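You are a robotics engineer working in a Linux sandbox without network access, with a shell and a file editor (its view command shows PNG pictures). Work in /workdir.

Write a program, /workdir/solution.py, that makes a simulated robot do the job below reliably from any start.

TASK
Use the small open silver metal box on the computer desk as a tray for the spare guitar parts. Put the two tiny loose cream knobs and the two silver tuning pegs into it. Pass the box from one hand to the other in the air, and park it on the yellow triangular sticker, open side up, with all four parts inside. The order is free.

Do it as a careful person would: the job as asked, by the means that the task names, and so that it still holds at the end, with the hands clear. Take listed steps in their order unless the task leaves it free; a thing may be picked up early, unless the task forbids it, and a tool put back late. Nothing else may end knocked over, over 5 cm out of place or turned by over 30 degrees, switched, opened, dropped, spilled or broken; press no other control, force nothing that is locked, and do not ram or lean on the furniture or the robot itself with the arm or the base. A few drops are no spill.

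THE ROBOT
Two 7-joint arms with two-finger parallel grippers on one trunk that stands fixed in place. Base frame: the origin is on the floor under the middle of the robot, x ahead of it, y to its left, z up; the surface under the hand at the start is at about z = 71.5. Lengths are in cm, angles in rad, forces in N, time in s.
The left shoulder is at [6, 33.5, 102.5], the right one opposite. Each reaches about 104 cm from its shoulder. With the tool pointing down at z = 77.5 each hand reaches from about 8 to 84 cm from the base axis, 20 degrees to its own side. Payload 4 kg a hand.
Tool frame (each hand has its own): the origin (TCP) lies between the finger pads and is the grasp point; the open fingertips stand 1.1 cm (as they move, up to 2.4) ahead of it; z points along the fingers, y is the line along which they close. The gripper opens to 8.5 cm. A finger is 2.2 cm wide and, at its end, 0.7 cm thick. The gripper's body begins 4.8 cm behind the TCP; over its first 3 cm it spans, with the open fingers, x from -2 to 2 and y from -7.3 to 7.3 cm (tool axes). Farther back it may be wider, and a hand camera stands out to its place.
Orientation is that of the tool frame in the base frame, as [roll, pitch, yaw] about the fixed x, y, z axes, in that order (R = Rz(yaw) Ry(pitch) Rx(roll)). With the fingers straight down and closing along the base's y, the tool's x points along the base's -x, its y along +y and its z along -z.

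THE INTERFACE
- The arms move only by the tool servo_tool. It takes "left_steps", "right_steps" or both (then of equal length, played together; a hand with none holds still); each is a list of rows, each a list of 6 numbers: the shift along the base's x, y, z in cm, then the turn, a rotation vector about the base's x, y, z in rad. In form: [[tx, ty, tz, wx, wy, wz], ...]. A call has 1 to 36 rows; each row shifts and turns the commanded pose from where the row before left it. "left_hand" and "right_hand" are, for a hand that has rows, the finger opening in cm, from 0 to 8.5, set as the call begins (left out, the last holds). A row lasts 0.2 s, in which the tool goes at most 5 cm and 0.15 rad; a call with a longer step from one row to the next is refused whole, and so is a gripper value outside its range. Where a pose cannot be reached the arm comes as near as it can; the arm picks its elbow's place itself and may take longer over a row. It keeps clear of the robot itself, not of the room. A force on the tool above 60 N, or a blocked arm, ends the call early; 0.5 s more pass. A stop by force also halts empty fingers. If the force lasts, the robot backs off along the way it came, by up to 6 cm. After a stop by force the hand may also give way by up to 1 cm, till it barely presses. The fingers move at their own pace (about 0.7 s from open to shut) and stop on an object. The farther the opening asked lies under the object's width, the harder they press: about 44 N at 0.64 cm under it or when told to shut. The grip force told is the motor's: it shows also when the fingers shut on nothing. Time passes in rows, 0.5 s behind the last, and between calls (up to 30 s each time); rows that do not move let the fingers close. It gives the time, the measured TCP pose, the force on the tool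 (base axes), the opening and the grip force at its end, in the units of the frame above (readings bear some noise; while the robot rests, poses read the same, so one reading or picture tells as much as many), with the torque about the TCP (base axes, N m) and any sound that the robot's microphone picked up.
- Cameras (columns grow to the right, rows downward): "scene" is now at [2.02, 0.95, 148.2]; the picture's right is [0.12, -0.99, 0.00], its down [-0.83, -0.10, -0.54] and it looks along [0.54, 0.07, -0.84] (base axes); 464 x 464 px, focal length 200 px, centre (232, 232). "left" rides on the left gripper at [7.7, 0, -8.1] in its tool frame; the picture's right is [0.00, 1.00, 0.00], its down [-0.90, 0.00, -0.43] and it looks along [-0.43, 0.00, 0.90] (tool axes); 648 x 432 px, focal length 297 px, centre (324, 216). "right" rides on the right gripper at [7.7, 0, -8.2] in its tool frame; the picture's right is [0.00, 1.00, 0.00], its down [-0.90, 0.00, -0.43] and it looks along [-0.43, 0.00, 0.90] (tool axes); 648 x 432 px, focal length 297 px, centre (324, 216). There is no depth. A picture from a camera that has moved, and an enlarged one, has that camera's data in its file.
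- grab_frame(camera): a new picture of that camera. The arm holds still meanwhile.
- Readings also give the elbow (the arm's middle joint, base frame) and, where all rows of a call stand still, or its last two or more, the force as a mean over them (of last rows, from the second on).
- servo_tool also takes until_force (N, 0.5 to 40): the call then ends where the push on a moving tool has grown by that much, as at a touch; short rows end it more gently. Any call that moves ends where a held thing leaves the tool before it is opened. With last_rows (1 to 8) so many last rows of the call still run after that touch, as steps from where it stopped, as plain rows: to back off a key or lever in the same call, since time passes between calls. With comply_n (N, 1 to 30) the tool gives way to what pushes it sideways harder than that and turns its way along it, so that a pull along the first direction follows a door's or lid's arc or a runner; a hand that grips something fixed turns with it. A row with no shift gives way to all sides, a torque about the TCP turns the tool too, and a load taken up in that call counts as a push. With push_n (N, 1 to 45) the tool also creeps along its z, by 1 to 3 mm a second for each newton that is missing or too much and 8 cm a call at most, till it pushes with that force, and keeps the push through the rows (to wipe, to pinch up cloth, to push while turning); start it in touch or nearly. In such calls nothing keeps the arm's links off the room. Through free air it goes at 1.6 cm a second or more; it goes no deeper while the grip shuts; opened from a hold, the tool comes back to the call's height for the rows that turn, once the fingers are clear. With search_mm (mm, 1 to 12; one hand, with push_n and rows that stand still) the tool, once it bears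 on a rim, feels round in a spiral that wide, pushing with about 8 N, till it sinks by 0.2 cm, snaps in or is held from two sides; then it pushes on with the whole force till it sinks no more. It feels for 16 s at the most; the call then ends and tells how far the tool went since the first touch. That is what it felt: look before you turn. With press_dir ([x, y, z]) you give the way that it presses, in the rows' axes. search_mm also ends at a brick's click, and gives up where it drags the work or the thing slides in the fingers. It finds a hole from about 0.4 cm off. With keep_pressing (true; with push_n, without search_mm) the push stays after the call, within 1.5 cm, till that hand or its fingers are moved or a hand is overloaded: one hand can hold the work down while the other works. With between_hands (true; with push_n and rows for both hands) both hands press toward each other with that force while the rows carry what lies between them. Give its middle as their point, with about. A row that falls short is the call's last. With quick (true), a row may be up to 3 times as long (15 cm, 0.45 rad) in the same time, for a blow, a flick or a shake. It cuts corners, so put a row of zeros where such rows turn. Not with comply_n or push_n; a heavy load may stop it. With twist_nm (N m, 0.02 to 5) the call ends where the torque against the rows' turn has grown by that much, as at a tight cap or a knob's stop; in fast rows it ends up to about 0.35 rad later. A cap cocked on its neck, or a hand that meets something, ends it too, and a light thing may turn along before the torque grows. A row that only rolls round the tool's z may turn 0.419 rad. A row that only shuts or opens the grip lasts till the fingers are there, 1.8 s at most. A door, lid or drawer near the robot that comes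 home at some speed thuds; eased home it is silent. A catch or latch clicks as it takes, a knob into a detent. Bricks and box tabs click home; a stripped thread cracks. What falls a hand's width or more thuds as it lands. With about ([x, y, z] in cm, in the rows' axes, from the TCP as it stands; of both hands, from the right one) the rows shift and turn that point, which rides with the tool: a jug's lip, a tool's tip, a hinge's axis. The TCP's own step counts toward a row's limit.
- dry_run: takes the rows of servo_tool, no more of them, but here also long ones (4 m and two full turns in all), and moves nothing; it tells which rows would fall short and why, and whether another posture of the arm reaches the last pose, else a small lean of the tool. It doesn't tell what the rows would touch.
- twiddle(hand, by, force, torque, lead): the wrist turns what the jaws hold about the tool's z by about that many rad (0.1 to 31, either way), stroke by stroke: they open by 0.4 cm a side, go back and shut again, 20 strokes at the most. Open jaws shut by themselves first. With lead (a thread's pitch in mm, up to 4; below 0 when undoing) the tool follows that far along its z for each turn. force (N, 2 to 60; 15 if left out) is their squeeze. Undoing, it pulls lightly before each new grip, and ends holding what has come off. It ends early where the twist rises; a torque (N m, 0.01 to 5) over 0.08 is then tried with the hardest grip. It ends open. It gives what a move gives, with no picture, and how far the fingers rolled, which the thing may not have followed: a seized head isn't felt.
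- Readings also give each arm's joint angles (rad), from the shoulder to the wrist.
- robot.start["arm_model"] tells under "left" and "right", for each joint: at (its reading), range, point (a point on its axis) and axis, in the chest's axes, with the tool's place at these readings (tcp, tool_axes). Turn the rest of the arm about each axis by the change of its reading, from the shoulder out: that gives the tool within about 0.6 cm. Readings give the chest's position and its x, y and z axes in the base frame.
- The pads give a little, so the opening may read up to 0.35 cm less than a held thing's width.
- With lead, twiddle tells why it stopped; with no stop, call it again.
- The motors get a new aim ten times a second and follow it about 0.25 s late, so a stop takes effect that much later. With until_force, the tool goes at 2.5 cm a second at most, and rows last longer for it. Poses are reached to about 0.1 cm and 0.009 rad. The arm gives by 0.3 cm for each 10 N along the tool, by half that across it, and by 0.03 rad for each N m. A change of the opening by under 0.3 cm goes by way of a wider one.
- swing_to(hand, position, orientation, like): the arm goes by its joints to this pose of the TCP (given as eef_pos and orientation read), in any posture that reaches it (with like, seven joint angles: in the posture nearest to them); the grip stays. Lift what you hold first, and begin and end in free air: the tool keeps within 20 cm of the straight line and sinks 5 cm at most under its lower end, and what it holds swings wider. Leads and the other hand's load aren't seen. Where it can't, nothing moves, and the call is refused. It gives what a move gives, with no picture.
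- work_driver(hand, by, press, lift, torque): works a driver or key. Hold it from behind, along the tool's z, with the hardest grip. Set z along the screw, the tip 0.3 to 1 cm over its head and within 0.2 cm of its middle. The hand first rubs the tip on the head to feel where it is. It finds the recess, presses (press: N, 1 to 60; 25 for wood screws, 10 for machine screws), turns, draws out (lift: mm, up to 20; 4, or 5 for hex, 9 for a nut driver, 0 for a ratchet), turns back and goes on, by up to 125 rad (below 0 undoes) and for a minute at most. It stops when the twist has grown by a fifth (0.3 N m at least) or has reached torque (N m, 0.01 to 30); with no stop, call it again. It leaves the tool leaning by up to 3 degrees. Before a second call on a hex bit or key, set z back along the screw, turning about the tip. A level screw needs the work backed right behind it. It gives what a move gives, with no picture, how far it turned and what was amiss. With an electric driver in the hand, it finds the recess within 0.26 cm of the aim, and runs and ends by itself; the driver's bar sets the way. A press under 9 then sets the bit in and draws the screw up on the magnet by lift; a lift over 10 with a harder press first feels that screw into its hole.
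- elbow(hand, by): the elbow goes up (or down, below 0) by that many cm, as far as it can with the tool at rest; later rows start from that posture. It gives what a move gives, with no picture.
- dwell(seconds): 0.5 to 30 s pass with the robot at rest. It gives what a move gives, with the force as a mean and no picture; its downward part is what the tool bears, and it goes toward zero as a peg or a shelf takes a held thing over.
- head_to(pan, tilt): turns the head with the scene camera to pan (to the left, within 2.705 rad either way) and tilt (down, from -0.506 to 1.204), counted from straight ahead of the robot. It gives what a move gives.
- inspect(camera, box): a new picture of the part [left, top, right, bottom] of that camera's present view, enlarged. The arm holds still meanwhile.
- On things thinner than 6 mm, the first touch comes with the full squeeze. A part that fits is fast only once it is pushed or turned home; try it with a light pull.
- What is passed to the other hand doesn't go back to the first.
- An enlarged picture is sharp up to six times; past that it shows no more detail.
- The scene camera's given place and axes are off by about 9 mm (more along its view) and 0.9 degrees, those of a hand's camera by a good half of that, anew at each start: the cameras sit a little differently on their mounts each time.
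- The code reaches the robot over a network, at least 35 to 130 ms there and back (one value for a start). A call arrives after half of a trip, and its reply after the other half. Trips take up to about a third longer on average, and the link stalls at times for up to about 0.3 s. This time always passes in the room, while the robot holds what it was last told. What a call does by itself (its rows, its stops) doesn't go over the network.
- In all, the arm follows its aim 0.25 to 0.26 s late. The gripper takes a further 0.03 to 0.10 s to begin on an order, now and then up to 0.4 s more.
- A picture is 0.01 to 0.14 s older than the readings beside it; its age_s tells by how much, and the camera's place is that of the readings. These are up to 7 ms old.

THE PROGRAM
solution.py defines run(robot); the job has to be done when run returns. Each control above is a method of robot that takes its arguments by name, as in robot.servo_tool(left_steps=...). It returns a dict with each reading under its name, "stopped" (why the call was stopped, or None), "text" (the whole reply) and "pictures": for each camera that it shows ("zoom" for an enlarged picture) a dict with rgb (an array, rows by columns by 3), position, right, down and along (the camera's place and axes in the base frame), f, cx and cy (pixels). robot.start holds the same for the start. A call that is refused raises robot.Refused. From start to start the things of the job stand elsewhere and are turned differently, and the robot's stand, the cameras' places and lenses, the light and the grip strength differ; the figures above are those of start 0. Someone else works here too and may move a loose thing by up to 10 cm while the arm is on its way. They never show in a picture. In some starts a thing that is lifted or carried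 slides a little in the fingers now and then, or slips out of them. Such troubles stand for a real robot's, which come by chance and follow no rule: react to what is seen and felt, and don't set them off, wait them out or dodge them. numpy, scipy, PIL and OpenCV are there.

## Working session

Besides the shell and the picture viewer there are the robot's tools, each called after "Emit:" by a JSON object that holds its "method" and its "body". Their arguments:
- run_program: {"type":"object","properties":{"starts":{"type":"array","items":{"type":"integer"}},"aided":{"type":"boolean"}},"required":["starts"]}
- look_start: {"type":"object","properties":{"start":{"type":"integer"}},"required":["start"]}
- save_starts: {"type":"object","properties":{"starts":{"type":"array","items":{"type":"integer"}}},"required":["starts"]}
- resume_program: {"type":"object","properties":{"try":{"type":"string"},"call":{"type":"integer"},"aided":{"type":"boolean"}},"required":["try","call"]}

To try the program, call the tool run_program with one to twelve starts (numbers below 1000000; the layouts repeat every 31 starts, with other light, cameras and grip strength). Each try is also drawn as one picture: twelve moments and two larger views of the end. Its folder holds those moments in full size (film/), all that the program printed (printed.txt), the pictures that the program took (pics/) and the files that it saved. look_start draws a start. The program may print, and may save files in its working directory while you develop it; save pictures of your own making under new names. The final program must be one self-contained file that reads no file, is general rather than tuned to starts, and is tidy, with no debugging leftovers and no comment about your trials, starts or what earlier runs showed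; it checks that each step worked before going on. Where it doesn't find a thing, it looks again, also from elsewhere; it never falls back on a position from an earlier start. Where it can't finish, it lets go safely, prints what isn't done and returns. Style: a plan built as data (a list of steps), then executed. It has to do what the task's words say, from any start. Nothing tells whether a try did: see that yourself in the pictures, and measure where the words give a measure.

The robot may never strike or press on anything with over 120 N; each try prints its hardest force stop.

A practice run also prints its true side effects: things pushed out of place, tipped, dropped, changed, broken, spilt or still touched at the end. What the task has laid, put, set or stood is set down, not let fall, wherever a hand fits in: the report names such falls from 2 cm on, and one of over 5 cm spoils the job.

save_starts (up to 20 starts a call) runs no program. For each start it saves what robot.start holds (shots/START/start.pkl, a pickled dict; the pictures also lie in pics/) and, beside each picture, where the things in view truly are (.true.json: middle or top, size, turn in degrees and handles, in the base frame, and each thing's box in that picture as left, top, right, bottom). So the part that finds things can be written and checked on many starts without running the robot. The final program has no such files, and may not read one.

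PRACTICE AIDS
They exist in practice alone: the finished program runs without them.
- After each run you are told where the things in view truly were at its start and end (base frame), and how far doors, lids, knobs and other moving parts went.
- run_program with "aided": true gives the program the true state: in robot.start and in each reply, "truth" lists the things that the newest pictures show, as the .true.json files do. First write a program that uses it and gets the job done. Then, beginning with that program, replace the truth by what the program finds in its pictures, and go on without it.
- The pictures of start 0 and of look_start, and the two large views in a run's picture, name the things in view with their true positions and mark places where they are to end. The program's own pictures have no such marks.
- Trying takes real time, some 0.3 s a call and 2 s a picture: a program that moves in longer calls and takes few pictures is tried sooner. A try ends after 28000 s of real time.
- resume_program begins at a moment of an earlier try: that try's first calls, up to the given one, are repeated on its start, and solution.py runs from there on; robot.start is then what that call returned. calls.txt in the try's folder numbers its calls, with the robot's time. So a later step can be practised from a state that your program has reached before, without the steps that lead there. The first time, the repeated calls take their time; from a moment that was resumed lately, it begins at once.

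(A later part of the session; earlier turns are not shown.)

```bash
cd /workdir && cat src/60_planner.py src/80_job.py
```

```text
# ---------------------------------------------------------------- choosing poses

STANDOFF = 8.0      # how far before a thing the hand stops for a last look
HOVER = 5.0         # how high over its place a thing is brought before it is lowered
PASS_HEIGHT = 6.0
RELEASE = 0.7       # how much the fingers open inside the box


@dataclass
class Pick:
    hand: str
    grasp: Grasp
    lift: tuple         # shifts from the grasp, one after the other
    posture: np.ndarray


def inside(box, thing):
    x, y, z = carry(np.linalg.inv(box.frame), carry(thing.frame, (0, 0, 0.6)))
    return abs(x) < BOX_LENGTH / 2 and abs(y) < BOX_WIDTH / 2 and 0 < z < BOX_HEIGHT


class Planner:
    """Picks, from many candidates, the poses that leave the most room and that the arms can reach."""

    def __init__(self, body):
        self.body = body
        self.takes = []     # each grip of the box with its grasps, in the box's frame
        for grip, grasps in grasps_of(Thing("box", np.eye(4))):
            room = INSIDES["box"].clearance(np.array([g.tool for g in grasps]), finger_balls(grip.opening))
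            if room.max() > 0.3:
                self.takes.append((grip, list(itertools.compress(grasps, room > 0.3))))

    def clear_grasps(self, thing):
        """The grasps that the hand can get to without touching anything, best first."""
        body = self.body
        furniture, itself = Obstacles(body.furniture() + TRUNK), Obstacles(thing.solids())
        neighbours = body.loose(but=[thing])
        if thing.kind == "box":
            neighbours += [s for part in body.stowed(thing) for s in part.solids()]
        graze = 0.25 if thing.kind == "knob" else -0.1
        found = []
        for grip, grasps in grasps_of(thing):
            tools, costs = np.array([g.tool for g in grasps]), np.array([g.cost for g in grasps])
            kept = np.flatnonzero(np.any([arm.reaches(tools) for arm in body.arms.values()], 0))
            wide, shut = finger_balls(grip.opening), finger_balls(grip.width)
            upper = np.vstack([HAND_BODY, wide[wide[:, 3] > 0]])
            checks = [(furniture, upper, (0, 3, 5.5, STANDOFF), 0.5, 2.0, 3), (furniture, wide, (0,), 0.1, 0.2, 1),
                      (furniture, wide, (3, 5.5, STANDOFF), 0.5, 1.5, 1),
                      (itself, wide, (0, 1.5), 0.15, 0.4, 1), (itself, finger_balls(grip.width + 0.5), (0,), 0.1, 0.2, 1)]
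            if neighbours:
                checks += [(Obstacles(neighbours), np.vstack([HAND_BODY, wide]), (0, 1, 2.5, 5), -graze, 0.8, 2),
                           (Obstacles(neighbours), shut, (0,), -graze, 0.6, 2)]
            for obstacles, balls, backs, least, wanted, weight in checks:
                room = np.min([obstacles.clearance(backed(tools[kept], back), balls) for back in backs], 0)
                costs[kept] += weight * shortfall(room, wanted)
                kept = kept[room > least]
            found += [Grasp(tools[i], grip, costs[i]) for i in kept]
        return sorted(found, key=lambda grasp: grasp.cost)

    def lift(self, thing, grasp):
        """Shifts that take the thing off its place: straight up where there is room, else out from under things."""
        obstacles = Obstacles(self.body.furniture() + TRUNK + self.body.loose(but=[thing]))
        load = Load.taken(thing, grasp.tool, grasp.grip)
        balls = np.vstack([hand_balls(grasp.grip.width), load.balls()])
        back, side = -grasp.tool[:3, 2], grasp.tool[:3, 1]
        level = unit(back * (1, 1, 0))
        options = [(UP, end) for end in (4.5 * UP, 3.5 * UP + 2 * level, 2.5 * UP + 3.5 * level, 6 * back, 9 * back)]
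        options += [(back, 9 * back)] + [(0.6 * UP, 0.6 * UP + slide, 3 * UP + slide)
                                         for slide in (6 * level, 6 * side, -6 * side, 10 * level, 9 * side, -9 * side)]
        best, highest = None, -np.inf
        for number, shifts in enumerate(options):
            if 2.7 - 0.05 * number < highest:
                break
            poses = [shifted(grasp.tool, shift) for shift in shifts]
            room = obstacles.clearance(np.concatenate([along(a, b, 6) for a, b in zip(poses, poses[1:])]), balls)
            merit = min(room[-1], 2) + min(room.min(), 0.7) - 0.05 * number
            if room[-1] > 1 and room.min() > -0.25 and merit > highest:
                best, highest = shifts if number else shifts[1:], merit
        return best

    def pick(self, thing, hands, sequel):
        """The best pick for which `sequel(hand, load)` finds routes that go on from it, or None."""
        body, best, lowest, extras = self.body, None, np.inf, {}
        for grasp in self.clear_grasps(thing):
            if grasp.cost + 1.0 > lowest:
                break
            load = Load.taken(thing, grasp.tool, grasp.grip)
            poses = [backed(grasp.tool, STANDOFF), grasp.tool]
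            attitude = grasp.tool[2, :3] if grasp.grip.axis is None else load.frame[:3].ravel()
            for hand in hands:
                alike = (hand, grasp.grip.width, *np.round(attitude, 1))
                if grasp.cost + extras.get(alike, 0) + 0.5 > lowest or extras.get(alike) == np.inf:
                    continue
                lift = body.arms[hand].reaches(np.array(poses)).all() and self.lift(thing, grasp)
                routes = body.routes(hand, poses + [shifted(grasp.tool, lift[-1])]) if lift else ()
                if not len(routes):
                    continue
                then, cost = sequel(hand, load)[:2]
                extras[alike] = cost + (then.cost.min() if len(then) else 0)
                if len(then):
                    cost += grasp.cost + (routes.cost + 0.4 * then.costs_from(routes.last).min(1)).min()
                    if cost < lowest:
                        best, lowest = Pick(hand, grasp, lift, routes.best(body.joints(hand), then)), cost
        return best

    def park(self, hand, load):
        return self.stand(hand, load, self.body.sticker)

    def stand(self, hand, load, spot):
        """The routes, cost and tool pose for setting a load down on a spot, pointing at the right shoulder."""
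        body = self.body
        bearing = heading(spot - body.arms["right"].shoulder)
        turns = np.arange(-90, 270, 10)
        axes = Rotation.align_vectors([UP], [load.up])[0].as_matrix() @ load.frame[:3, :3]
        rest = pose(-Thing(load.thing.kind, pose(axes=axes)).bottom() * UP, about_z(-heading(axes[:, 0])) @ axes)
        frames = np.array([pose(spot, about_z(bearing + turn)) @ rest for turn in turns])
        tools = frames @ np.linalg.inv(load.frame)
        around = Obstacles(body.furniture()[1:] + body.loose(but=[load.thing]))
        load_room = around.clearance(frames, load.thing.balls())
        hand_room = np.min([around.clearance(t, hand_balls(load.grip.opening))
                            for t in (tools, backed(tools, 3), shifted(tools, HOVER * UP))], 0)
        costs = 6 * np.sin(np.radians(turns)) ** 2 + 8 * shortfall(load_room, 4) + 3 * shortfall(hand_room, 2)
        for i in np.argsort(costs):
            if load_room[i] > 0.5 and hand_room[i] > 0.4:
                routes = body.routes(hand, [shifted(tools[i], HOVER * UP), tools[i], backed(tools[i], 6)])
                if len(routes) and routes.cost.min() < 3:
                    return routes, costs[i], tools[i]
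        return (), np.inf, None

    def aside(self, hand, load):
        """The same for a free place on the desk's front strip, clear of the sticker and in reach of both hands."""
        body = self.body
        places = carry(body.desk, [(x, y, 0) for x in (6, 9, 12) for y in range(-66, -8, 2)])
        room = Obstacles(body.furniture()[1:] + body.loose(but=[load.thing])).distance(places + 3 * UP)
        room = np.minimum(room, np.linalg.norm(places - body.sticker, axis=1) - 7)
        costs = 200 * shortfall(room, 8) + np.linalg.norm(places - carry(body.desk, (8, -26, 0)), axis=1)
        options = (self.stand(hand, load, place) for place in places[np.argsort(costs)[:8]])
        return next((option for option in options if len(option[0])), ((), np.inf, None))

    def meeting(self, giver, load):
        """The giver's routes, the cost and the taker's grasp for a pass in the air over the free desk."""
        body, taker = self.body, OTHER[giver]
        box, giving = Thing("box", np.eye(4)), np.linalg.inv(load.frame)
        hand = Obstacles([s for back in (0, 3, 6) for s in hand_solids(backed(giving, back), load.grip.opening)])
        takes = []
        for grip, grasps in self.takes:
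            tools = np.array([g.tool for g in grasps])
            room = np.min([hand.clearance(backed(tools, back), hand_balls(grip.opening)) for back in (0, 3)], 0)
            takes += [Grasp(g.tool, grip, g.cost + 5 * shortfall(r, 3.5)) for g, r in zip(grasps, room) if r > 1.2]
        sites = [(x, y, turn) for x in (7, 10) for y in (-10, -16, -22) for turn in range(0, 360, 15)]
        boxes = body.desk @ np.array([pose((x, y, PASS_HEIGHT), about_z(turn)) for x, y, turn in sites])
        around = Obstacles(body.furniture() + TRUNK + body.loose(but=[load.thing]))

        def room_for(tools, opening):
            balls = hand_balls(opening, fine=False)
            return np.min([around.clearance(backed(tools, back), balls) for back in (0, STANDOFF)], 0)

        def strain(arm, tools):
            line = tools[:, :3, 3] - arm.wrist * tools[:, :3, 2] - arm.shoulder
            return (np.where(arm.reaches(tools), 0, np.inf) + ((np.linalg.norm(line, axis=1) - 52) / 18) ** 2
                    - 1.5 * (unit(line) * tools[:, :3, 2]).sum(1))

        room = np.minimum(room_for(boxes @ giving, load.grip.opening), around.clearance(boxes, box.balls()))
        site_costs = np.where(room > 2.5, strain(body.arms[giver], boxes @ giving), np.inf)
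        for take in sorted(takes, key=lambda grasp: grasp.cost)[:8]:
            taken = Load(load.thing, np.linalg.inv(take.tool), take.tool[2, :3], take.grip, take.grip.width)
            parking, park_cost, _ = self.park(taker, taken)
            if not len(parking):
                continue
            tools = boxes @ take.tool
            costs = np.where(room_for(tools, take.grip.opening) > 2.5,
                             site_costs + strain(body.arms[taker], tools), np.inf)
            for i in np.argsort(costs)[:min(4, np.isfinite(costs).sum())]:
                gives = body.routes(giver, [boxes[i] @ giving, backed(boxes[i] @ giving, STANDOFF)],
                                    hand_solids(tools[i], take.grip.opening))
                if not len(gives):
                    continue
                arm = body.arms[giver].solids(gives.first[np.argmin(gives.cost)], load.grip.width)
                takings = body.routes(taker, [backed(tools[i], STANDOFF), tools[i]], arm)
                if len(takings):
                    cost = take.cost + park_cost + (takings.cost + 0.4 * parking.costs_from(takings.last).min(1)).min()
                    return gives, cost, take
        return (), np.inf, None

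    def drop(self, hand, load):
        """The routes, cost and tool pose for setting a part down in the box: on its floor, else on what it holds."""
        box, = self.body.known("box")
        contents = self.body.stowed(box)
        for avoided, tipping, extra in ((contents, (0, 30), 0), (contents, (30, 80), 0), ([], (0, 30), 30)):
            routes, cost, tool = self.drop_between(hand, load, box, avoided, tipping)
            if len(routes):
                break
        return routes, cost + extra, tool

    def drop_between(self, hand, load, box, contents, tipping):
        """Knobs are packed towards the far end of the box and pegs towards the near one."""
        body, arm = self.body, self.body.arms[hand]
        held, fingers = load.balls(), finger_balls(load.width + RELEASE)
        natural = np.degrees(np.arccos(np.clip(-load.up[2], -1, 1)))
        outward = np.sign(box.frame[:3, 0] @ (box.place - body.arms["right"].shoulder))
        end = outward if load.thing.kind == "knob" else -outward
        spots = np.array([(x, y, FLOOR + 0.1) for x in np.arange(-4.5, 4.6, 0.3) for y in (-1.2, -0.5, 0, 0.5, 1.2)])
        tools, costs = [], []
        for azimuth, tilt, flipped in itertools.product(range(0, 360, 15), {round(natural), 0, 15, 28, 40}, (0, 1)):
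            axes = aim(azimuth, tilt, flipped)
            points = held[:, :3] @ axes.T
            low, high = (points - held[:, 3:]).min(0), (points + held[:, 3:]).max(0)
            origin = -(low + high) / 2
            origin[2] = -min(low[2], (fingers[:, :3] @ axes.T)[:, 2].min() - 0.1)
            tipped = np.degrees(np.arccos(np.clip(axes[2] @ load.up, -1, 1)))
            if tipping[0] <= tipped < tipping[1] and tilt < 60 and arm.reaches(box.frame @ pose(origin + HOVER * UP, axes)):
                tools.append(box.frame @ shifted(np.tile(pose(origin, axes), (len(spots), 1, 1)), spots))
                costs.append((tipped / 15) ** 2 + 0.5 * (4 - end * spots[:, 0] + (high[0] - low[0]) / 2))
        if not tools:
            return (), np.inf, None
        tools, costs = np.concatenate(tools), np.concatenate(costs)
        near = [s for thing in contents for s in thing.solids()] + [s.within(box.frame) for s in box_walls(2.5)]
        shadows = Obstacles([Solid(s.frame, (*s.half[:2], 9), s.pad, s.round) if lean(s.frame) < 10 else s
                             for s in near])
        room = shadows.clearance(tools, held)
        fits = room > 0.2
        falls = np.array([0, 0.6, 1.1])
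        tools = np.concatenate([shifted(tools[fits], fall * UP) for fall in falls])
        costs = ((costs + 3 * shortfall(room, 0.7))[fits] + 1.5 * falls[:, None]).ravel()
        balls, pads = np.vstack([HAND_BODY, fingers]), fingers[fingers[:, 3] == 0]
        walls, around = Obstacles(near), Obstacles(body.furniture()[1:] + body.loose(but=[load.thing]))
        order, best, failed = np.argsort(costs), ((), np.inf, None), set()
        for chunk in np.array_split(order, len(order) // 400 + 1):
            if not len(chunk) or costs[chunk[0]] > best[1]:
                break
            chunk = chunk[walls.clearance(tools[chunk], pads[::4]) > 0.2]
            room = np.minimum(walls.clearance(tools[chunk], pads), around.clearance(tools[chunk], balls))
            chunk, room = chunk[room > 0.2], room[room > 0.2]
            for cost, i in sorted(zip(costs[chunk] + 3 * shortfall(room, 0.7), chunk)):
                way, track = tools[i][:3, :3].tobytes(), along(tools[i], shifted(tools[i], HOVER * UP), 6)
                if cost < best[1] and way not in failed and around.clearance(track, balls).min() > 0.2:
                    routes = body.routes(hand, [track[-1], tools[i]])
                    if len(routes) and routes.cost.min() < 4:
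                        best = routes, cost, tools[i]
                    else:
                        failed.add(way)
        return best


# ---------------------------------------------------------------- the job

class Job:
    """The actions of the plan and the tests of their results. Each action can be begun again after trouble."""

    def __init__(self, robot):
        self.body = Body(robot)
        self.planner = Planner(self.body)
        self.eyes = Eyes(self.body)
        self.has_passed = self.has_reviewed = False

    def holder(self, kind):
        return next((hand for hand, load in self.body.loads.items() if load and load.thing.kind == kind), None)

    def in_the_way(self):
        return [thing for thing in self.body.things
                if thing.kind != "box" and np.linalg.norm(thing.place - self.body.sticker) < 7]

    # Tests.

    def surveyed(self):
        return self.body.sticker is not None

    def sticker_free(self):
        return self.parked() or self.holder("box") or not self.in_the_way()

    def passed(self):
        return self.has_passed

    def parked(self):
        return not self.holder("box") and any(np.linalg.norm(box.place - self.body.sticker) < 1.3
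                                              for box in self.body.known("box"))

    def stowed(self, kind, count):
        return sum(part.kind == kind for part in self.body.contents) >= count

    def reviewed(self):
        return self.has_reviewed

    def hands_clear(self):
        body = self.body
        return not body.held() and all(np.linalg.norm(body.tool(hand)[:3, 3] - thing.place) > 20
                                       for hand in HANDS for thing in body.things)

    # Parts of actions.

    def close_on(self, hand, thing, tool, grip):
        """Moves in from the standoff, shuts the fingers and checks that they hold the thing."""
        body = self.body
        body.line(hand, backed(tool, STANDOFF / 2))
        blocked = body.feel(hand, tool, step=0.5, touch=5) > 0.45
        if not blocked:
            body.fingers(hand, 0)
        width = body.opening(hand)
        if blocked or not grip.width - 0.4 < width < grip.width + 0.7:
            if thing not in body.held():
                body.lose(thing)
            body.fingers(hand, grip.opening)
            body.line(hand, backed(body.tool(hand), STANDOFF))
            raise Trouble(f"the {hand} hand " + ("was blocked" if blocked else f"shut to {width:.2f} cm")
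                          + f" at the {thing.kind}")
        body.loads[hand] = Load.taken(thing, tool, grip)
        body.loads[hand].width = width

    def take(self, thing, *options):
        """Picks a thing up for the first option (hands, sequel) that can be done, after a close look. Tells the hand."""
        body = self.body
        for _ in range(4):
            pick = next(filter(None, (self.planner.pick(thing, *option) for option in options)), None)
            if pick is None:
                body.lose(thing)
                raise Trouble(f"no way to take the {thing.kind}")
            hand, grip, before = pick.hand, pick.grasp.grip, thing.frame
            body.rest(OTHER[hand])
            body.fingers(hand, min(grip.opening, body.opening(hand)))
            body.travel(hand, pick.posture)
            body.fingers(hand, grip.opening)
            if self.eyes.check(hand, thing) is False:
                raise Trouble(f"the {thing.kind} is no longer where it was seen")
            if grip.axis is None:
                tool = shifted(pick.grasp.tool, carry(thing.frame, grip.point) - carry(before, grip.point))
            else:
                tool = thing.frame @ np.linalg.inv(before) @ pick.grasp.tool
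            if close(pick.grasp.tool, tool, 0.5, 0.1):
                self.close_on(hand, thing, tool, grip)
                for near in body.things:
                    if np.linalg.norm(near.place - thing.place) < 5:
                        near.views = []
                for shift in pick.lift:
                    body.line(hand, shifted(tool, shift), step=0.8)
                return hand
        raise Trouble(f"the {thing.kind} does not stay in place")

    def let_go(self, hand, opening):
        self.body.held()
        self.body.loads[hand] = None
        self.body.fingers(hand, opening)
        self.has_reviewed = False

    def set_down(self, hand, choose):
        """Stands a load on the desk, at the tool pose that a method of the planner chooses."""
        body, eyes, load = self.body, self.eyes, self.body.loads[hand]
        thing = load.thing
        routes, _, tool = choose(hand, load)
        if tool is None:
            raise Trouble(f"no room to set the {thing.kind} down")
        body.rest(OTHER[hand])
        body.travel(hand, routes.best(body.joints(hand)))
        body.line(hand, shifted(tool, 3 * UP))
        if body.feel(hand, shifted(tool, -UP), step=0.25, touch=3) > (2 if thing.kind == "box" else 3):
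            body.line(hand, shifted(tool, HOVER * UP))
            if thing.kind == "box" and eyes.look(OTHER[hand], *eyes.looks_at(thing.place, 26)[0][1:]):
                eyes.check_box_in(hand)
            raise Trouble(f"the {thing.kind} met something above the desk")
        self.let_go(hand, load.grip.opening)
        thing.frame, thing.views = tool @ load.frame, []
        body.line(hand, backed(body.tool(hand), STANDOFF))
        eyes.confirm(thing, hand)

    def put_aside(self, kinds=("knob", "peg")):
        for kind in kinds:
            if self.holder(kind):
                self.set_down(self.holder(kind), self.planner.aside)

    # Actions.

    def look_around(self):
        self.eyes.survey()

    def free_sticker(self):
        self.put_aside()
        for part in self.in_the_way()[:1]:
            self.take(part, (HANDS, self.planner.aside))
            self.put_aside()

    def pass_box(self):
        """Where the giver cannot take the box as it stands, it is first set down in a better place."""
        body, planner = self.body, self.planner
        giver, taker = "right", "left"
        self.put_aside()
        if not self.holder("box"):
            self.take(self.eyes.find("box"), ([giver], planner.meeting), (HANDS, planner.aside))
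        if self.holder("box") != giver:
            return self.put_aside(["box"])
        load = body.loads[giver]
        body.rest(taker)
        routes, _, take = planner.meeting(giver, load)
        if take is None:
            self.put_aside(["box"])
            raise Trouble("no place to pass the box")
        body.travel(giver, routes.best(body.joints(giver)))
        planned = body.tool(giver) @ load.frame @ take.tool
        routes = body.routes(taker, [backed(planned, STANDOFF), planned], body.other_arm(taker))
        if not len(routes):
            raise Trouble("the box is out of the other hand's reach")
        body.fingers(taker, take.grip.opening)
        taken = Load.taken(Thing("box", np.eye(4)), take.tool, take.grip)
        body.travel(taker, routes.best(body.joints(taker), planner.park(taker, taken)[0] or None))
        self.eyes.check_box_in(giver)
        tool = body.tool(giver) @ load.frame @ take.tool
        if not close(planned, tool, 1.2, 0.12):
            raise Trouble(f"the box has slid in the {giver} hand")
        body.held()
        self.close_on(taker, load.thing, tool, take.grip)
        self.let_go(giver, load.grip.opening)
        self.has_passed = True
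        body.line(giver, backed(body.tool(giver), STANDOFF))
        self.eyes.check_box_in(taker)

    def park_box(self):
        self.put_aside()
        if not self.holder("box"):
            box = self.eyes.find("box")
            if self.parked():
                return
            self.take(box, (["left"], self.planner.park))
        self.set_down(self.holder("box"), self.planner.park)

    def stow(self, kind, _):
        """Puts a part into the box. A hand that cannot reach in there sets it down for the other one."""
        body, planner, eyes = self.body, self.planner, self.eyes
        box, hand = eyes.find("box"), self.holder(kind)
        if not hand:
            self.put_aside()
            part = eyes.find(kind)
            if part is None:
                return
            hand = self.take(part, (HANDS, planner.drop), (HANDS, planner.aside))
        load = body.loads[hand]
        routes, _, tool = planner.drop(hand, load)
        if tool is None:
            return self.put_aside()
        before = box.frame
        body.rest(OTHER[hand])
        body.travel(hand, routes.best(body.joints(hand)))
        if eyes.check(hand, box) is False or not close(before, box.frame, 0.6, 0.1):
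            raise Trouble("the box is no longer where it was parked")
        tool = box.frame @ np.linalg.inv(before) @ tool
        body.line(hand, shifted(tool, (HOVER - 0.5) * UP))
        body.feel(hand, tool, step=0.5, touch=2.5)
        if body.held() and load.thing.bottom() - box.place[2] > FLOOR + 2:
            body.line(hand, shifted(tool, HOVER * UP), step=0.8)
            box.views = []
            self.put_aside()
            raise Trouble(f"the {kind} was stopped above the box's floor")
        self.let_go(hand, load.width + RELEASE)
        part = load.thing
        part.views, part.frame = [], shifted(part.frame, (box.place[2] + FLOOR - part.bottom()) * UP)
        body.line(hand, shifted(tool, HOVER * UP), step=0.8)
        eyes.check_stowed(hand, part, box)
        if not eyes.confirm(box, hand) or not inside(box, part):
            part.views = []
            raise Trouble(f"the box was gone from under the {kind}")
        body.stow(part, box)

    def review(self):
        """Looks from well away at the box, and round it for any part that was not seen to lie in it."""
        body, eyes = self.body, self.eyes
        box = eyes.find("box")
        views = [view for look in eyes.looks_at(box.place, 36) for view in eyes.look(*look)]
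        if not views or not eyes.check(views[-1].hand, box):
            raise Trouble("the box was not seen where it was parked")
        for part in [part for part in body.contents if not part.views]:
            if eyes.pick_out(part.kind, views, zoom=views[-1].hand, near=box.place):
                body.contents.remove(part)
                raise Trouble(f"a {part.kind} lies beside the box")
        self.has_reviewed = True

    def clear_hands(self):
        """Takes both hands away, after setting down whatever they still hold."""
        self.put_aside(["knob", "peg", "box"])
        for hand in HANDS:
            self.body.rest(hand)


@dataclass(frozen=True)
class Step:
    name: str
    action: Callable
    done: Callable
    arguments: tuple = ()
    needs: Callable = Job.surveyed


PLAN = [
    Step("find the desk and the things on it", Job.look_around, Job.surveyed, needs=lambda job: True),
    Step("take parts off the sticker", Job.free_sticker, Job.sticker_free),
    Step("pass the box from the right hand to the left", Job.pass_box, Job.passed),
    Step("park the box on the sticker", Job.park_box, Job.parked, needs=Job.passed),
    Step("put the first knob into the box", Job.stow, Job.stowed, ("knob", 1), Job.parked),
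    Step("put the second knob into the box", Job.stow, Job.stowed, ("knob", 2), Job.parked),
    Step("put the first peg into the box", Job.stow, Job.stowed, ("peg", 1), Job.parked),
    Step("put the second peg into the box", Job.stow, Job.stowed, ("peg", 2), Job.parked),
    Step("look the result over", Job.review, Job.reviewed, needs=Job.parked),
    Step("take the hands away", Job.clear_hands, Job.hands_clear),
]
ATTEMPTS = 8


def run(robot):
    """Always works on the first step that is not done, so that what has come undone is done again."""
    job, attempts = Job(robot), Counter()

    def undone():
        return [step for step in PLAN if not (step.needs(job) and step.done(job, *step.arguments))]

    while step := next((step for step in undone() if step.needs(job) and attempts[step] < ATTEMPTS), None):
        attempts[step] += 1
        try:
            step.action(job, *step.arguments)
        except Trouble as trouble:
            print(f"trouble in '{step.name}': {trouble}")
    for step in undone():
        print("not done:", step.name)
    if not undone():
        print("the box stands on the sticker with all four parts in it")
```

```bash
cd /workdir && cat src/62_views.py src/63_fit.py src/64_find.py
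```

```text
# ---------------------------------------------------------------- pictures

CAMERA = pose((7.7, 0, -8.1), np.array([(0, 1, 0), (-0.903, 0, -0.43), (-0.43, 0, 0.903)]).T)


def blurred(image, sigma):
    return cv2.GaussianBlur(image, (0, 0), sigma)


def plane_grid(frame, xs, ys, z, step):
    """Points of a level plane, as rows of equal x in a frame."""
    x, y = np.meshgrid(np.arange(*xs, step), np.arange(*ys, step), indexing="ij")
    return carry(frame, np.dstack([x, y, np.full_like(x, z)]))


class View:
    """A picture with its camera's pose, which can be corrected for the way the camera sits on its mount."""

    def __init__(self, rgb, focal, centre, frame, hand=None, screens=None):
        self.rgb, self.focal, self.centre, self.hand, self.screens = rgb, focal, centre, hand, screens
        self.told = self.frame = frame
        self.wood = 0.9
        self.mask = np.ones(rgb.shape[:2], np.float32)

    @classmethod
    def of(cls, picture, hand, screens):
        frame = pose(picture["position"], np.column_stack([picture[key] for key in ("right", "down", "along")]))
        return cls(picture["rgb"], picture["f"], np.array([picture["cx"], picture["cy"]]) - 0.5, frame, hand, screens)

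    @property
    def eye(self):
        return self.frame[:3, 3]

    def mount(self, error):
        self.frame = self.told @ pose(error[:3], Rotation.from_rotvec(error[3:6]).as_matrix())
        return self

    def without(self, things):
        """This view with things that are known already masked out."""
        view = copy.copy(self)
        view.mask = self.mask.copy()
        for thing in things:
            for cloud, radius in CLOUDS[thing.kind]:
                if self.frames(carry(thing.frame, cloud), -2000).all():
                    hull = cv2.convexHull(np.int32(self.project(carry(thing.frame, cloud))))
                    cv2.fillConvexPoly(view.mask, hull, 0)
                    cv2.polylines(view.mask, [hull], True, 0, int(2 * (radius + 0.15) * self.scale(thing.place)) + 1)
        return view

    def project(self, points):
        local = (points - self.eye) @ self.frame[:3, :3]
        return local[..., :2] / np.maximum(local[..., 2:], 1e-3) * self.focal + self.centre

    def on_plane(self, pixels, z):
        flat = (pixels - self.centre) / self.focal
        rays = np.concatenate([flat, np.ones_like(flat[..., :1])], -1) @ self.frame[:3, :3].T
        return self.eye + rays * (z - self.eye[2]) / rays[..., 2:]

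    def scale(self, point):
        """Pixels for a cm at a point."""
        return self.focal / max((point - self.eye) @ self.frame[:3, 2], 1)

    def frames(self, points, border=3):
        pixels = self.project(points)
        return ((pixels > border) & (pixels < np.array(self.rgb.shape[1::-1]) - border)).all(-1)

    def shows(self, points):
        """Which points lie in the picture with nothing known in front of them."""
        shown = self.frames(points)
        if self.screens and shown.any():
            shown[shown] = ~self.screens.hide(points[shown], self.eye)
        return shown

    def sample(self, image, points):
        """The values of an image of this view at a table of points."""
        pixels = np.clip(self.project(points), -1e4, 1e4).astype(np.float32)
        return cv2.remap(image, pixels, None, cv2.INTER_LINEAR, borderMode=cv2.BORDER_REPLICATE)

    def logs(self, sigma):
        """The smoothed logarithms of the colours, in which shade is only an offset."""
        return np.log(blurred(self.rgb.astype(np.float32), sigma) + 10)

    def warmth(self, sigma=0.6):
        logs = self.logs(sigma)
        return logs[..., 0] - logs[..., 2]

    def paleness(self):
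        """1 on metal and on cream, 0 on wood, in its shade too, and on black."""
        light = blurred(self.rgb[..., 1].astype(np.float32), 0.6)
        return np.clip((self.wood - 0.06 - self.warmth()) / 0.4, 0, 1) * np.clip((light - 25) / 35, 0, 1)


def texture_matches(views, grid, reach):
    """Rows of two views' numbers and the pixels where they show the same patch of a plane."""
    textures, shown, half, matches = [], [], 14, []
    for view in views:
        flat = view.sample(view.logs(0.5).mean(2), grid)
        textures.append(blurred(flat, 1) - blurred(flat, 4))
        shown.append(ndimage.minimum_filter(view.shows(grid[::7, ::7]), 5))
    far = half + reach
    for (a, b), i, j in itertools.product(itertools.combinations(range(len(views)), 2),
                                          range(far, grid.shape[0] - far, 14), range(far, grid.shape[1] - far, 14)):
        patch = textures[a][i - half:i + half + 1, j - half:j + half + 1]
        if shown[a][i // 7, j // 7] and shown[b][i // 7, j // 7] and 0.005 < patch.std() < 0.06:
            fit = cv2.matchTemplate(textures[b][i - far:i + far + 1, j - far:j + far + 1], patch, cv2.TM_CCOEFF_NORMED)
            u, v = np.unravel_index(fit.argmax(), fit.shape)
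            if fit[u, v] > 0.7 and 0 < min(u, v) and max(u, v) < 2 * reach:
                sides = np.array([fit[u - 1:u + 2:2, v], fit[u, v - 1:v + 2:2]])
                bends = 2 * fit[u, v] - sides.sum(1)
                if bends.min() > 0.02:
                    shift = np.array([u, v]) - reach + (sides[:, 1] - sides[:, 0]) / (2 * bends)
                    there = grid[i, j] + shift @ (np.array([grid[1, 0], grid[0, 1]]) - grid[0, 0])
                    matches.append((a, b, *views[a].project(grid[i, j]), *views[b].project(there)))
    return np.array(matches).reshape(-1, 6)


def calibrate(views, desk):
    """The error of a camera's mount (shift, turn) and the desk's height, from the wood's grain in several views."""
    found = np.r_[np.zeros(6), desk[2, 3]]
    for reach in (20, 6):
        grid = plane_grid(desk, (-5, 20), (-90, 2), found[6] - desk[2, 3], 0.12)
        matches = texture_matches([view.mount(found) for view in views], grid, reach)
        if len(matches) < 40:
            raise Trouble("too little of the desk was seen to set the camera")

        def misfit(values):
            gaps = np.zeros((len(matches), 3))
            for number, view in enumerate(views):
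                first, second = matches[:, 0] == number, matches[:, 1] == number
                gaps[first] += view.mount(values).on_plane(matches[first, 2:4], values[6])
                gaps[second] -= view.on_plane(matches[second, 4:6], values[6])
            height = np.full(len(matches) // 2, (values[6] - desk[2, 3]) / 0.1)
            return np.r_[gaps[:, :2].ravel() / 0.05, height, values[:3], values[3:6] / 0.02]

        for tolerance in (5, 1):
            found = least_squares(misfit, found, loss="cauchy", f_scale=tolerance, x_scale=[1] * 3 + [0.02] * 3 + [1]).x
    for view in views:
        view.mount(found)
    return found[:6], found[6]


# ---------------------------------------------------------------- fitting outlines to pictures

def box_rim(z, corner=0.6):
    return np.array([(*(np.sign(way) * (BOX_LENGTH / 2 - corner, BOX_WIDTH / 2 - corner) + corner * way), z)
                     for way in ring(20) @ about_z(9)[:2, :2]])


# Each kind's outline is that of convex clouds of points, swollen by a radius.
CLOUDS = {kind: [(outline_points(solid), solid.pad) for solid in solids] for kind, solids in SHAPES.items()}
CLOUDS["box"] = [(box_rim(BOX_HEIGHT - 0.05), 0), (np.vstack([box_rim(0.2), box_rim(BOX_HEIGHT - 0.05)]), 0)]
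INSIDES = {kind: Obstacles(solids) for kind, solids in SHAPES.items()}


def contour(thing, eye, step):
    """Points along the outlines of a thing that an eye sees, and their outward normals, in the thing's frame."""
    eye = carry(np.linalg.inv(thing.frame), eye)
    along = unit(UP - eye)
    right = unit(np.cross(along, (0.31, 0.53, 0.79)))
    across = np.array([right, np.cross(along, right)])
    points, normals = [], []
    for cloud, radius in CLOUDS[thing.kind]:
        if radius:
            cloud = (cloud[:, None] + radius * ring(12) @ across).reshape(-1, 3)
        flat = (cloud - eye) @ across.T / ((cloud - eye) @ along)[:, None] * np.linalg.norm(eye)
        hull = cv2.convexHull(flat.astype(np.float32), returnPoints=False)[:, 0]
        hull = np.r_[hull, hull[0]]
        marks = np.r_[0, np.cumsum(np.linalg.norm(np.diff(flat[hull], axis=0), axis=1))]
        even = np.arange(step / 2, marks[-1], step)
        points.append(np.column_stack([np.interp(even, marks, column) for column in cloud[hull].T]))
        normals.append(unit(np.cross(np.diff(cloud[hull], axis=0)[np.searchsorted(marks, even) - 1], points[-1] - eye)))
    points, normals = np.vstack(points), np.vstack(normals)
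    sight = points[:, None] + np.array([0.1, 0.35, 0.7, 1.1, 1.6])[:, None] * unit(eye - points)[:, None]
    seen = INSIDES[thing.kind].distance(sight).min(1) > -0.1
    return points[seen], normals[seen]


class Window(View):
    """The surroundings of a place in a view, with the slope of paleness and the direction of edges at one blur."""

    def __init__(self, view, place, radius, blur):
        pixel, along = blur / 1.5, unit(place - view.eye)
        right = unit(np.cross(view.frame[:3, 1], along))
        down = np.cross(along, right)
        steps = np.arange(-radius, radius, pixel)
        points = place + steps[:, None] * right + steps[:, None, None] * down
        rgb = view.sample(blurred(view.rgb.astype(np.float32), max(0.4 * pixel * view.scale(place), 0.3)), points)
        super().__init__(rgb, np.linalg.norm(place - view.eye) / pixel, np.full(2, radius / pixel),
                         pose(view.eye, np.column_stack([right, down, along])))
        self.wood, self.blur = view.wood, blur
        few = cv2.resize(points, (22, 22))
        self.clear = cv2.resize(np.float32(view.shows(few + 2.5 * unit(view.eye - few))), rgb.shape[:2])
        self.clear *= view.sample(view.mask, points)
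        fall_y, fall_x = np.gradient(-3.8 * blurred(self.paleness(), 1.5))
        dy, dx = np.gradient(self.logs(0.7), axis=(0, 1))
        energy = blurred((dx * dx + dy * dy).mean(2), 1) + 0.04 ** 2
        ways = [blurred(part.mean(2), 1) / energy for part in (dx * dx - dy * dy, 2 * dx * dy)]
        self.features = np.dstack([fall_x, fall_y, *[blurred(way, 0.8) for way in ways]]).astype(np.float32)

    def votes(self, thing, frames):
        """The support that this window gives to each of some frames near the thing's, and how much of it shows."""
        points, normals = contour(thing, self.eye, max(1.5 * self.blur, 0.3 if thing.kind == "box" else 0.12))
        at = carry(thing.frame, points)
        x, y = unit(self.project(carry(thing.frame, points + 0.01 * normals)) - self.project(at)).T
        clear = (self.sample(self.clear, at[None])[0] > 0.9) & self.frames(at, 1)
        weights = np.column_stack([x, y, x * x - y * y, 2 * x * y]) * clear[:, None] / len(points)
        return np.einsum("fpc,pc->f", self.sample(self.features, carry(frames, points)), weights), clear.mean()


def support(windows, thing, frames):
    """How well each frame agrees with the pictures: about 0 by chance and 1 for a sharp, pale outline."""
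    votes, shares = zip(*[window.votes(thing, frames) for window in windows])
    return np.sum(votes, 0) / max(sum(shares), 0.45)


def nudges(frame, shifts, turns, axes=np.eye(3)[:2], spin=UP, pivot=None):
    """The frames got by each pair of shifts along two axes and each turn (degrees) about a third."""
    pivot = frame[:3, 3] if pivot is None else pivot
    moves = np.array(list(itertools.product(shifts, repeat=2))) @ axes
    turned = [pose(pivot, Rotation.from_rotvec(np.radians(turn) * spin).as_matrix()) @ shifted(frame, -pivot)
              for turn in turns]
    return np.concatenate([shifted(np.tile(one, (len(moves), 1, 1)), moves) for one in turned])


RADIUS = {"box": 7.2, "peg": 2.7, "knob": 1.4}
BLURS = {"box": (0.5, 0.22, 0.1), "peg": (0.25, 0.12, 0.06), "knob": (0.2, 0.1, 0.05)}


def fit(views, kind, seeds, reach, **freedom):
    """The thing that agrees best with the views, within `reach` of one of the seed frames, and its support."""
    middle = np.mean([carry(seed, UP) for seed in seeds], 0)
    views = [view for view in views if view.frames(middle, -0.6 * RADIUS[kind] * view.scale(middle))]
    ranked = [(0.0, seed) for seed in seeds]
    for level, blur in enumerate(BLURS[kind]):
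        windows = [Window(view, middle, RADIUS[kind] + reach + 1, blur) for view in views]
        windows = [window for window in windows if window.clear.mean() > 0.15]
        if not windows:
            return Thing(kind, seeds[0]), 0.0
        turn = np.degrees(blur / RADIUS[kind])
        grids = [(np.arange(-reach, reach + 0.01, blur), [0])] if level == 0 else []
        grids += [(size * blur * np.arange(-2, 3), size * turn * np.arange(-2, 3)) for size in (0.7, 0.25)[:level + 1]]
        for shifts, turns in grids:
            frames = [nudges(frame, shifts, turns, **freedom) for _, frame in ranked]
            scores = [support(windows, Thing(kind, frame), near) for (_, frame), near in zip(ranked, frames)]
            ranked = sorted(((score.max(), near[score.argmax()]) for score, near in zip(scores, frames)),
                            key=lambda entry: -entry[0])[:(10, 3, 1)[level]]
    return Thing(kind, ranked[0][1]), ranked[0][0]


# How a thing can come to rest, as turns about its x and y in degrees. The first is upright.
RESTS = {"box": [(0, 0)], "knob": [(0, 0), (180, 0), (99, 0)],
         "peg": [(0, 0), (90, 0), (-90, 0), (113, 0), (-113, 0), (180, 24)]}


def resting(kind, place, rests):
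    """Seed frames for a thing that rests at a place with any heading."""
    seeds = []
    for rest in rests:
        axes = Rotation.from_euler("xy", rest, degrees=True).as_matrix()
        lying = pose(-(axes @ UP) * (1, 1, 0) - Thing(kind, pose(axes=axes)).bottom() * UP, axes)
        headings = [0] if kind == "knob" and abs(axes[2, 2]) > 0.9 else range(0, 180 if kind == "box" else 360, 15)
        seeds += [pose(place, about_z(angle)) @ lying for angle in headings]
    return seeds


# ---------------------------------------------------------------- finding the desk, the sticker and pale things

def straight_edge(a, b, z=0.0):
    """Points along an edge of the furniture and the way to its brighter side, which is on the left."""
    a, b = np.array([*a, z], float), np.array([*b, z], float)
    points = np.linspace(a, b, int(np.linalg.norm(b - a)))
    return np.stack([points, np.tile(np.cross(UP, unit(b - a)), (len(points), 1))], 1)


def round_edge(x, y, radius, z):
    ways = np.column_stack([ring(60), np.zeros(60)])
    return np.stack([(x, y, z) + radius * ways, ways], 1)


DESK_EDGES = np.concatenate([
    straight_edge((-0.2, -2), (-0.2, 2 - DESK_WIDTH)), straight_edge((35, 0), (2, 0)),
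    straight_edge((2, -DESK_WIDTH), (18, -DESK_WIDTH)), round_edge(*STAND_FOOT[:2], STAND_FOOT[2] + 0.1, 0.6),
    straight_edge((18.3, -55), (16.8, -12), 0.6), straight_edge((19, -10.7), (31, -10.4), 0.6),     # keyboard
    straight_edge((32, -56.3), (22, -56.3), RISER_TOP)])
DESK_MIDDLE = (8, -45, 0)
WIDE_SEARCH = (30, 1.0, [0])        # reach, step, turns in degrees
ROUGH_SEARCH = (3.5, 0.5, np.arange(-4, 4.1))
FINE_SEARCH = (0.7, 0.1, np.arange(-0.8, 0.81, 0.2))


def locate_desk(views, desk, reach, step, turns):
    """The desk frame near the given one with the clearest steps in brightness at its edges, and their mean."""
    desks = nudges(desk, np.arange(-reach, reach + 1e-6, step), turns, pivot=carry(desk, DESK_MIDDLE))
    points, ways = DESK_EDGES.transpose(1, 0, 2)
    spread, total, count = max(step, 0.2), 0, 1
    for view in views:
        light = view.logs(max(0.5 * spread * view.scale(carry(desk, DESK_MIDDLE)), 0.4))[..., 0]
        shown = view.shows(carry(desk, points + 1.5 * ways + UP)) if view.screens else view.frames(carry(desks, points))
        bright, dark = (view.sample(light, carry(desks, points + side * spread * ways)) for side in (1, -1))
        total += (np.tanh((bright - dark) / 0.6) * shown).sum(1)
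        count += shown.sum(-1)
    return desks[total.argmax()], total.max() / np.max(count)


def mosaic(views, images, grid):
    """The mean of the views' images on a grid of points, with near views counting more; NaN where none shows."""
    total = weight = 0
    for view, image in zip(views, images):
        shown = np.kron(view.shows(grid[1::3, 1::3]), np.ones((3, 3)))
        share = cv2.resize(shown, grid.shape[1::-1]) * view.sample(view.mask, grid) * view.frames(grid)
        share /= np.linalg.norm(grid - view.eye, axis=-1)
        total, weight = total + share * view.sample(image, grid), weight + share
    return np.where(weight > 0, total / np.maximum(weight, 1e-9), np.nan)


def locate_sticker(views, desk):
    """The middle of the yellow triangle, or None."""
    step = 0.15
    grid = plane_grid(desk, (-3, 36), (-DESK_WIDTH, 3), 0.1, step)
    yellow = mosaic(views, [view.logs(0.7) @ np.float32((0, 1, -1)) for view in views], grid)
    blobs, _ = cv2.findContours(np.uint8(yellow > np.nanmedian(yellow) + 0.45), cv2.RETR_EXTERNAL, cv2.CHAIN_APPROX_NONE)
    for blob in sorted(blobs, key=cv2.contourArea, reverse=True)[:5]:
        area, corners = cv2.minEnclosingTriangle(np.float32(blob))
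        if 25 < area * step ** 2 < 70 and cv2.contourArea(blob) > 0.6 * area:
            column, row = corners.mean(0)[0]
            return grid[0, 0] + step * desk[:3, :2] @ (row, column)
    return None


def ground(points):
    """The points (desk frame) set onto the highest surface over them on which a thing can lie."""
    points = np.array(points, float) * (1, 1, 0)
    for solid in SUPPORTS:
        on_top = points * (1, 1, 0) + (solid.frame[2, 3] + solid.half[2]) * UP
        over = Obstacles([solid]).distance(on_top) < 0.01
        points[over] = on_top[over]
    return points


# For each kind: the size and the height of its pale spot, the least paleness, and how far back on the desk it is sought.
SPOTS = {"box": (2.2, 2.0, 0.3, 30), "peg": (0.7, 0.8, 0.12, 27), "knob": (0.45, 0.8, 0.15, 42)}
SPOT_STEP = 0.25
GROUND = ground(plane_grid(pose(), (0, 42), (-DESK_WIDTH, 0), 0, SPOT_STEP))
FREE_GROUND = Obstacles(FURNITURE).distance(GROUND + 0.8 * UP) > 0.45
# The keyboard's back and the stack beside the desk are pale themselves.
FREE_GROUND &= (GROUND[..., 2] > 5) | (GROUND[..., 1] > -87) & ((GROUND[..., 0] < 29) | (GROUND[..., 2] == 0))


def pale_spots(views, desk, kind):
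    """Places on the furniture where something pale of about a kind's size lies, the palest first."""
    blur, height, least, depth = SPOTS[kind]
    grid = carry(desk, GROUND)
    pale = mosaic(views, [view.paleness() for view in views], grid + height * UP)
    pale = np.nan_to_num(pale)
    zone = FREE_GROUND & (GROUND[..., 0] < depth)
    pale = blurred(pale * zone, blur / SPOT_STEP) - 0.7 * blurred(pale, 3 * blur / SPOT_STEP)
    peaks = (pale == ndimage.maximum_filter(pale, int(4 * blur / SPOT_STEP))) & (pale > least)
    return grid[peaks][np.argsort(-pale[peaks])]
```

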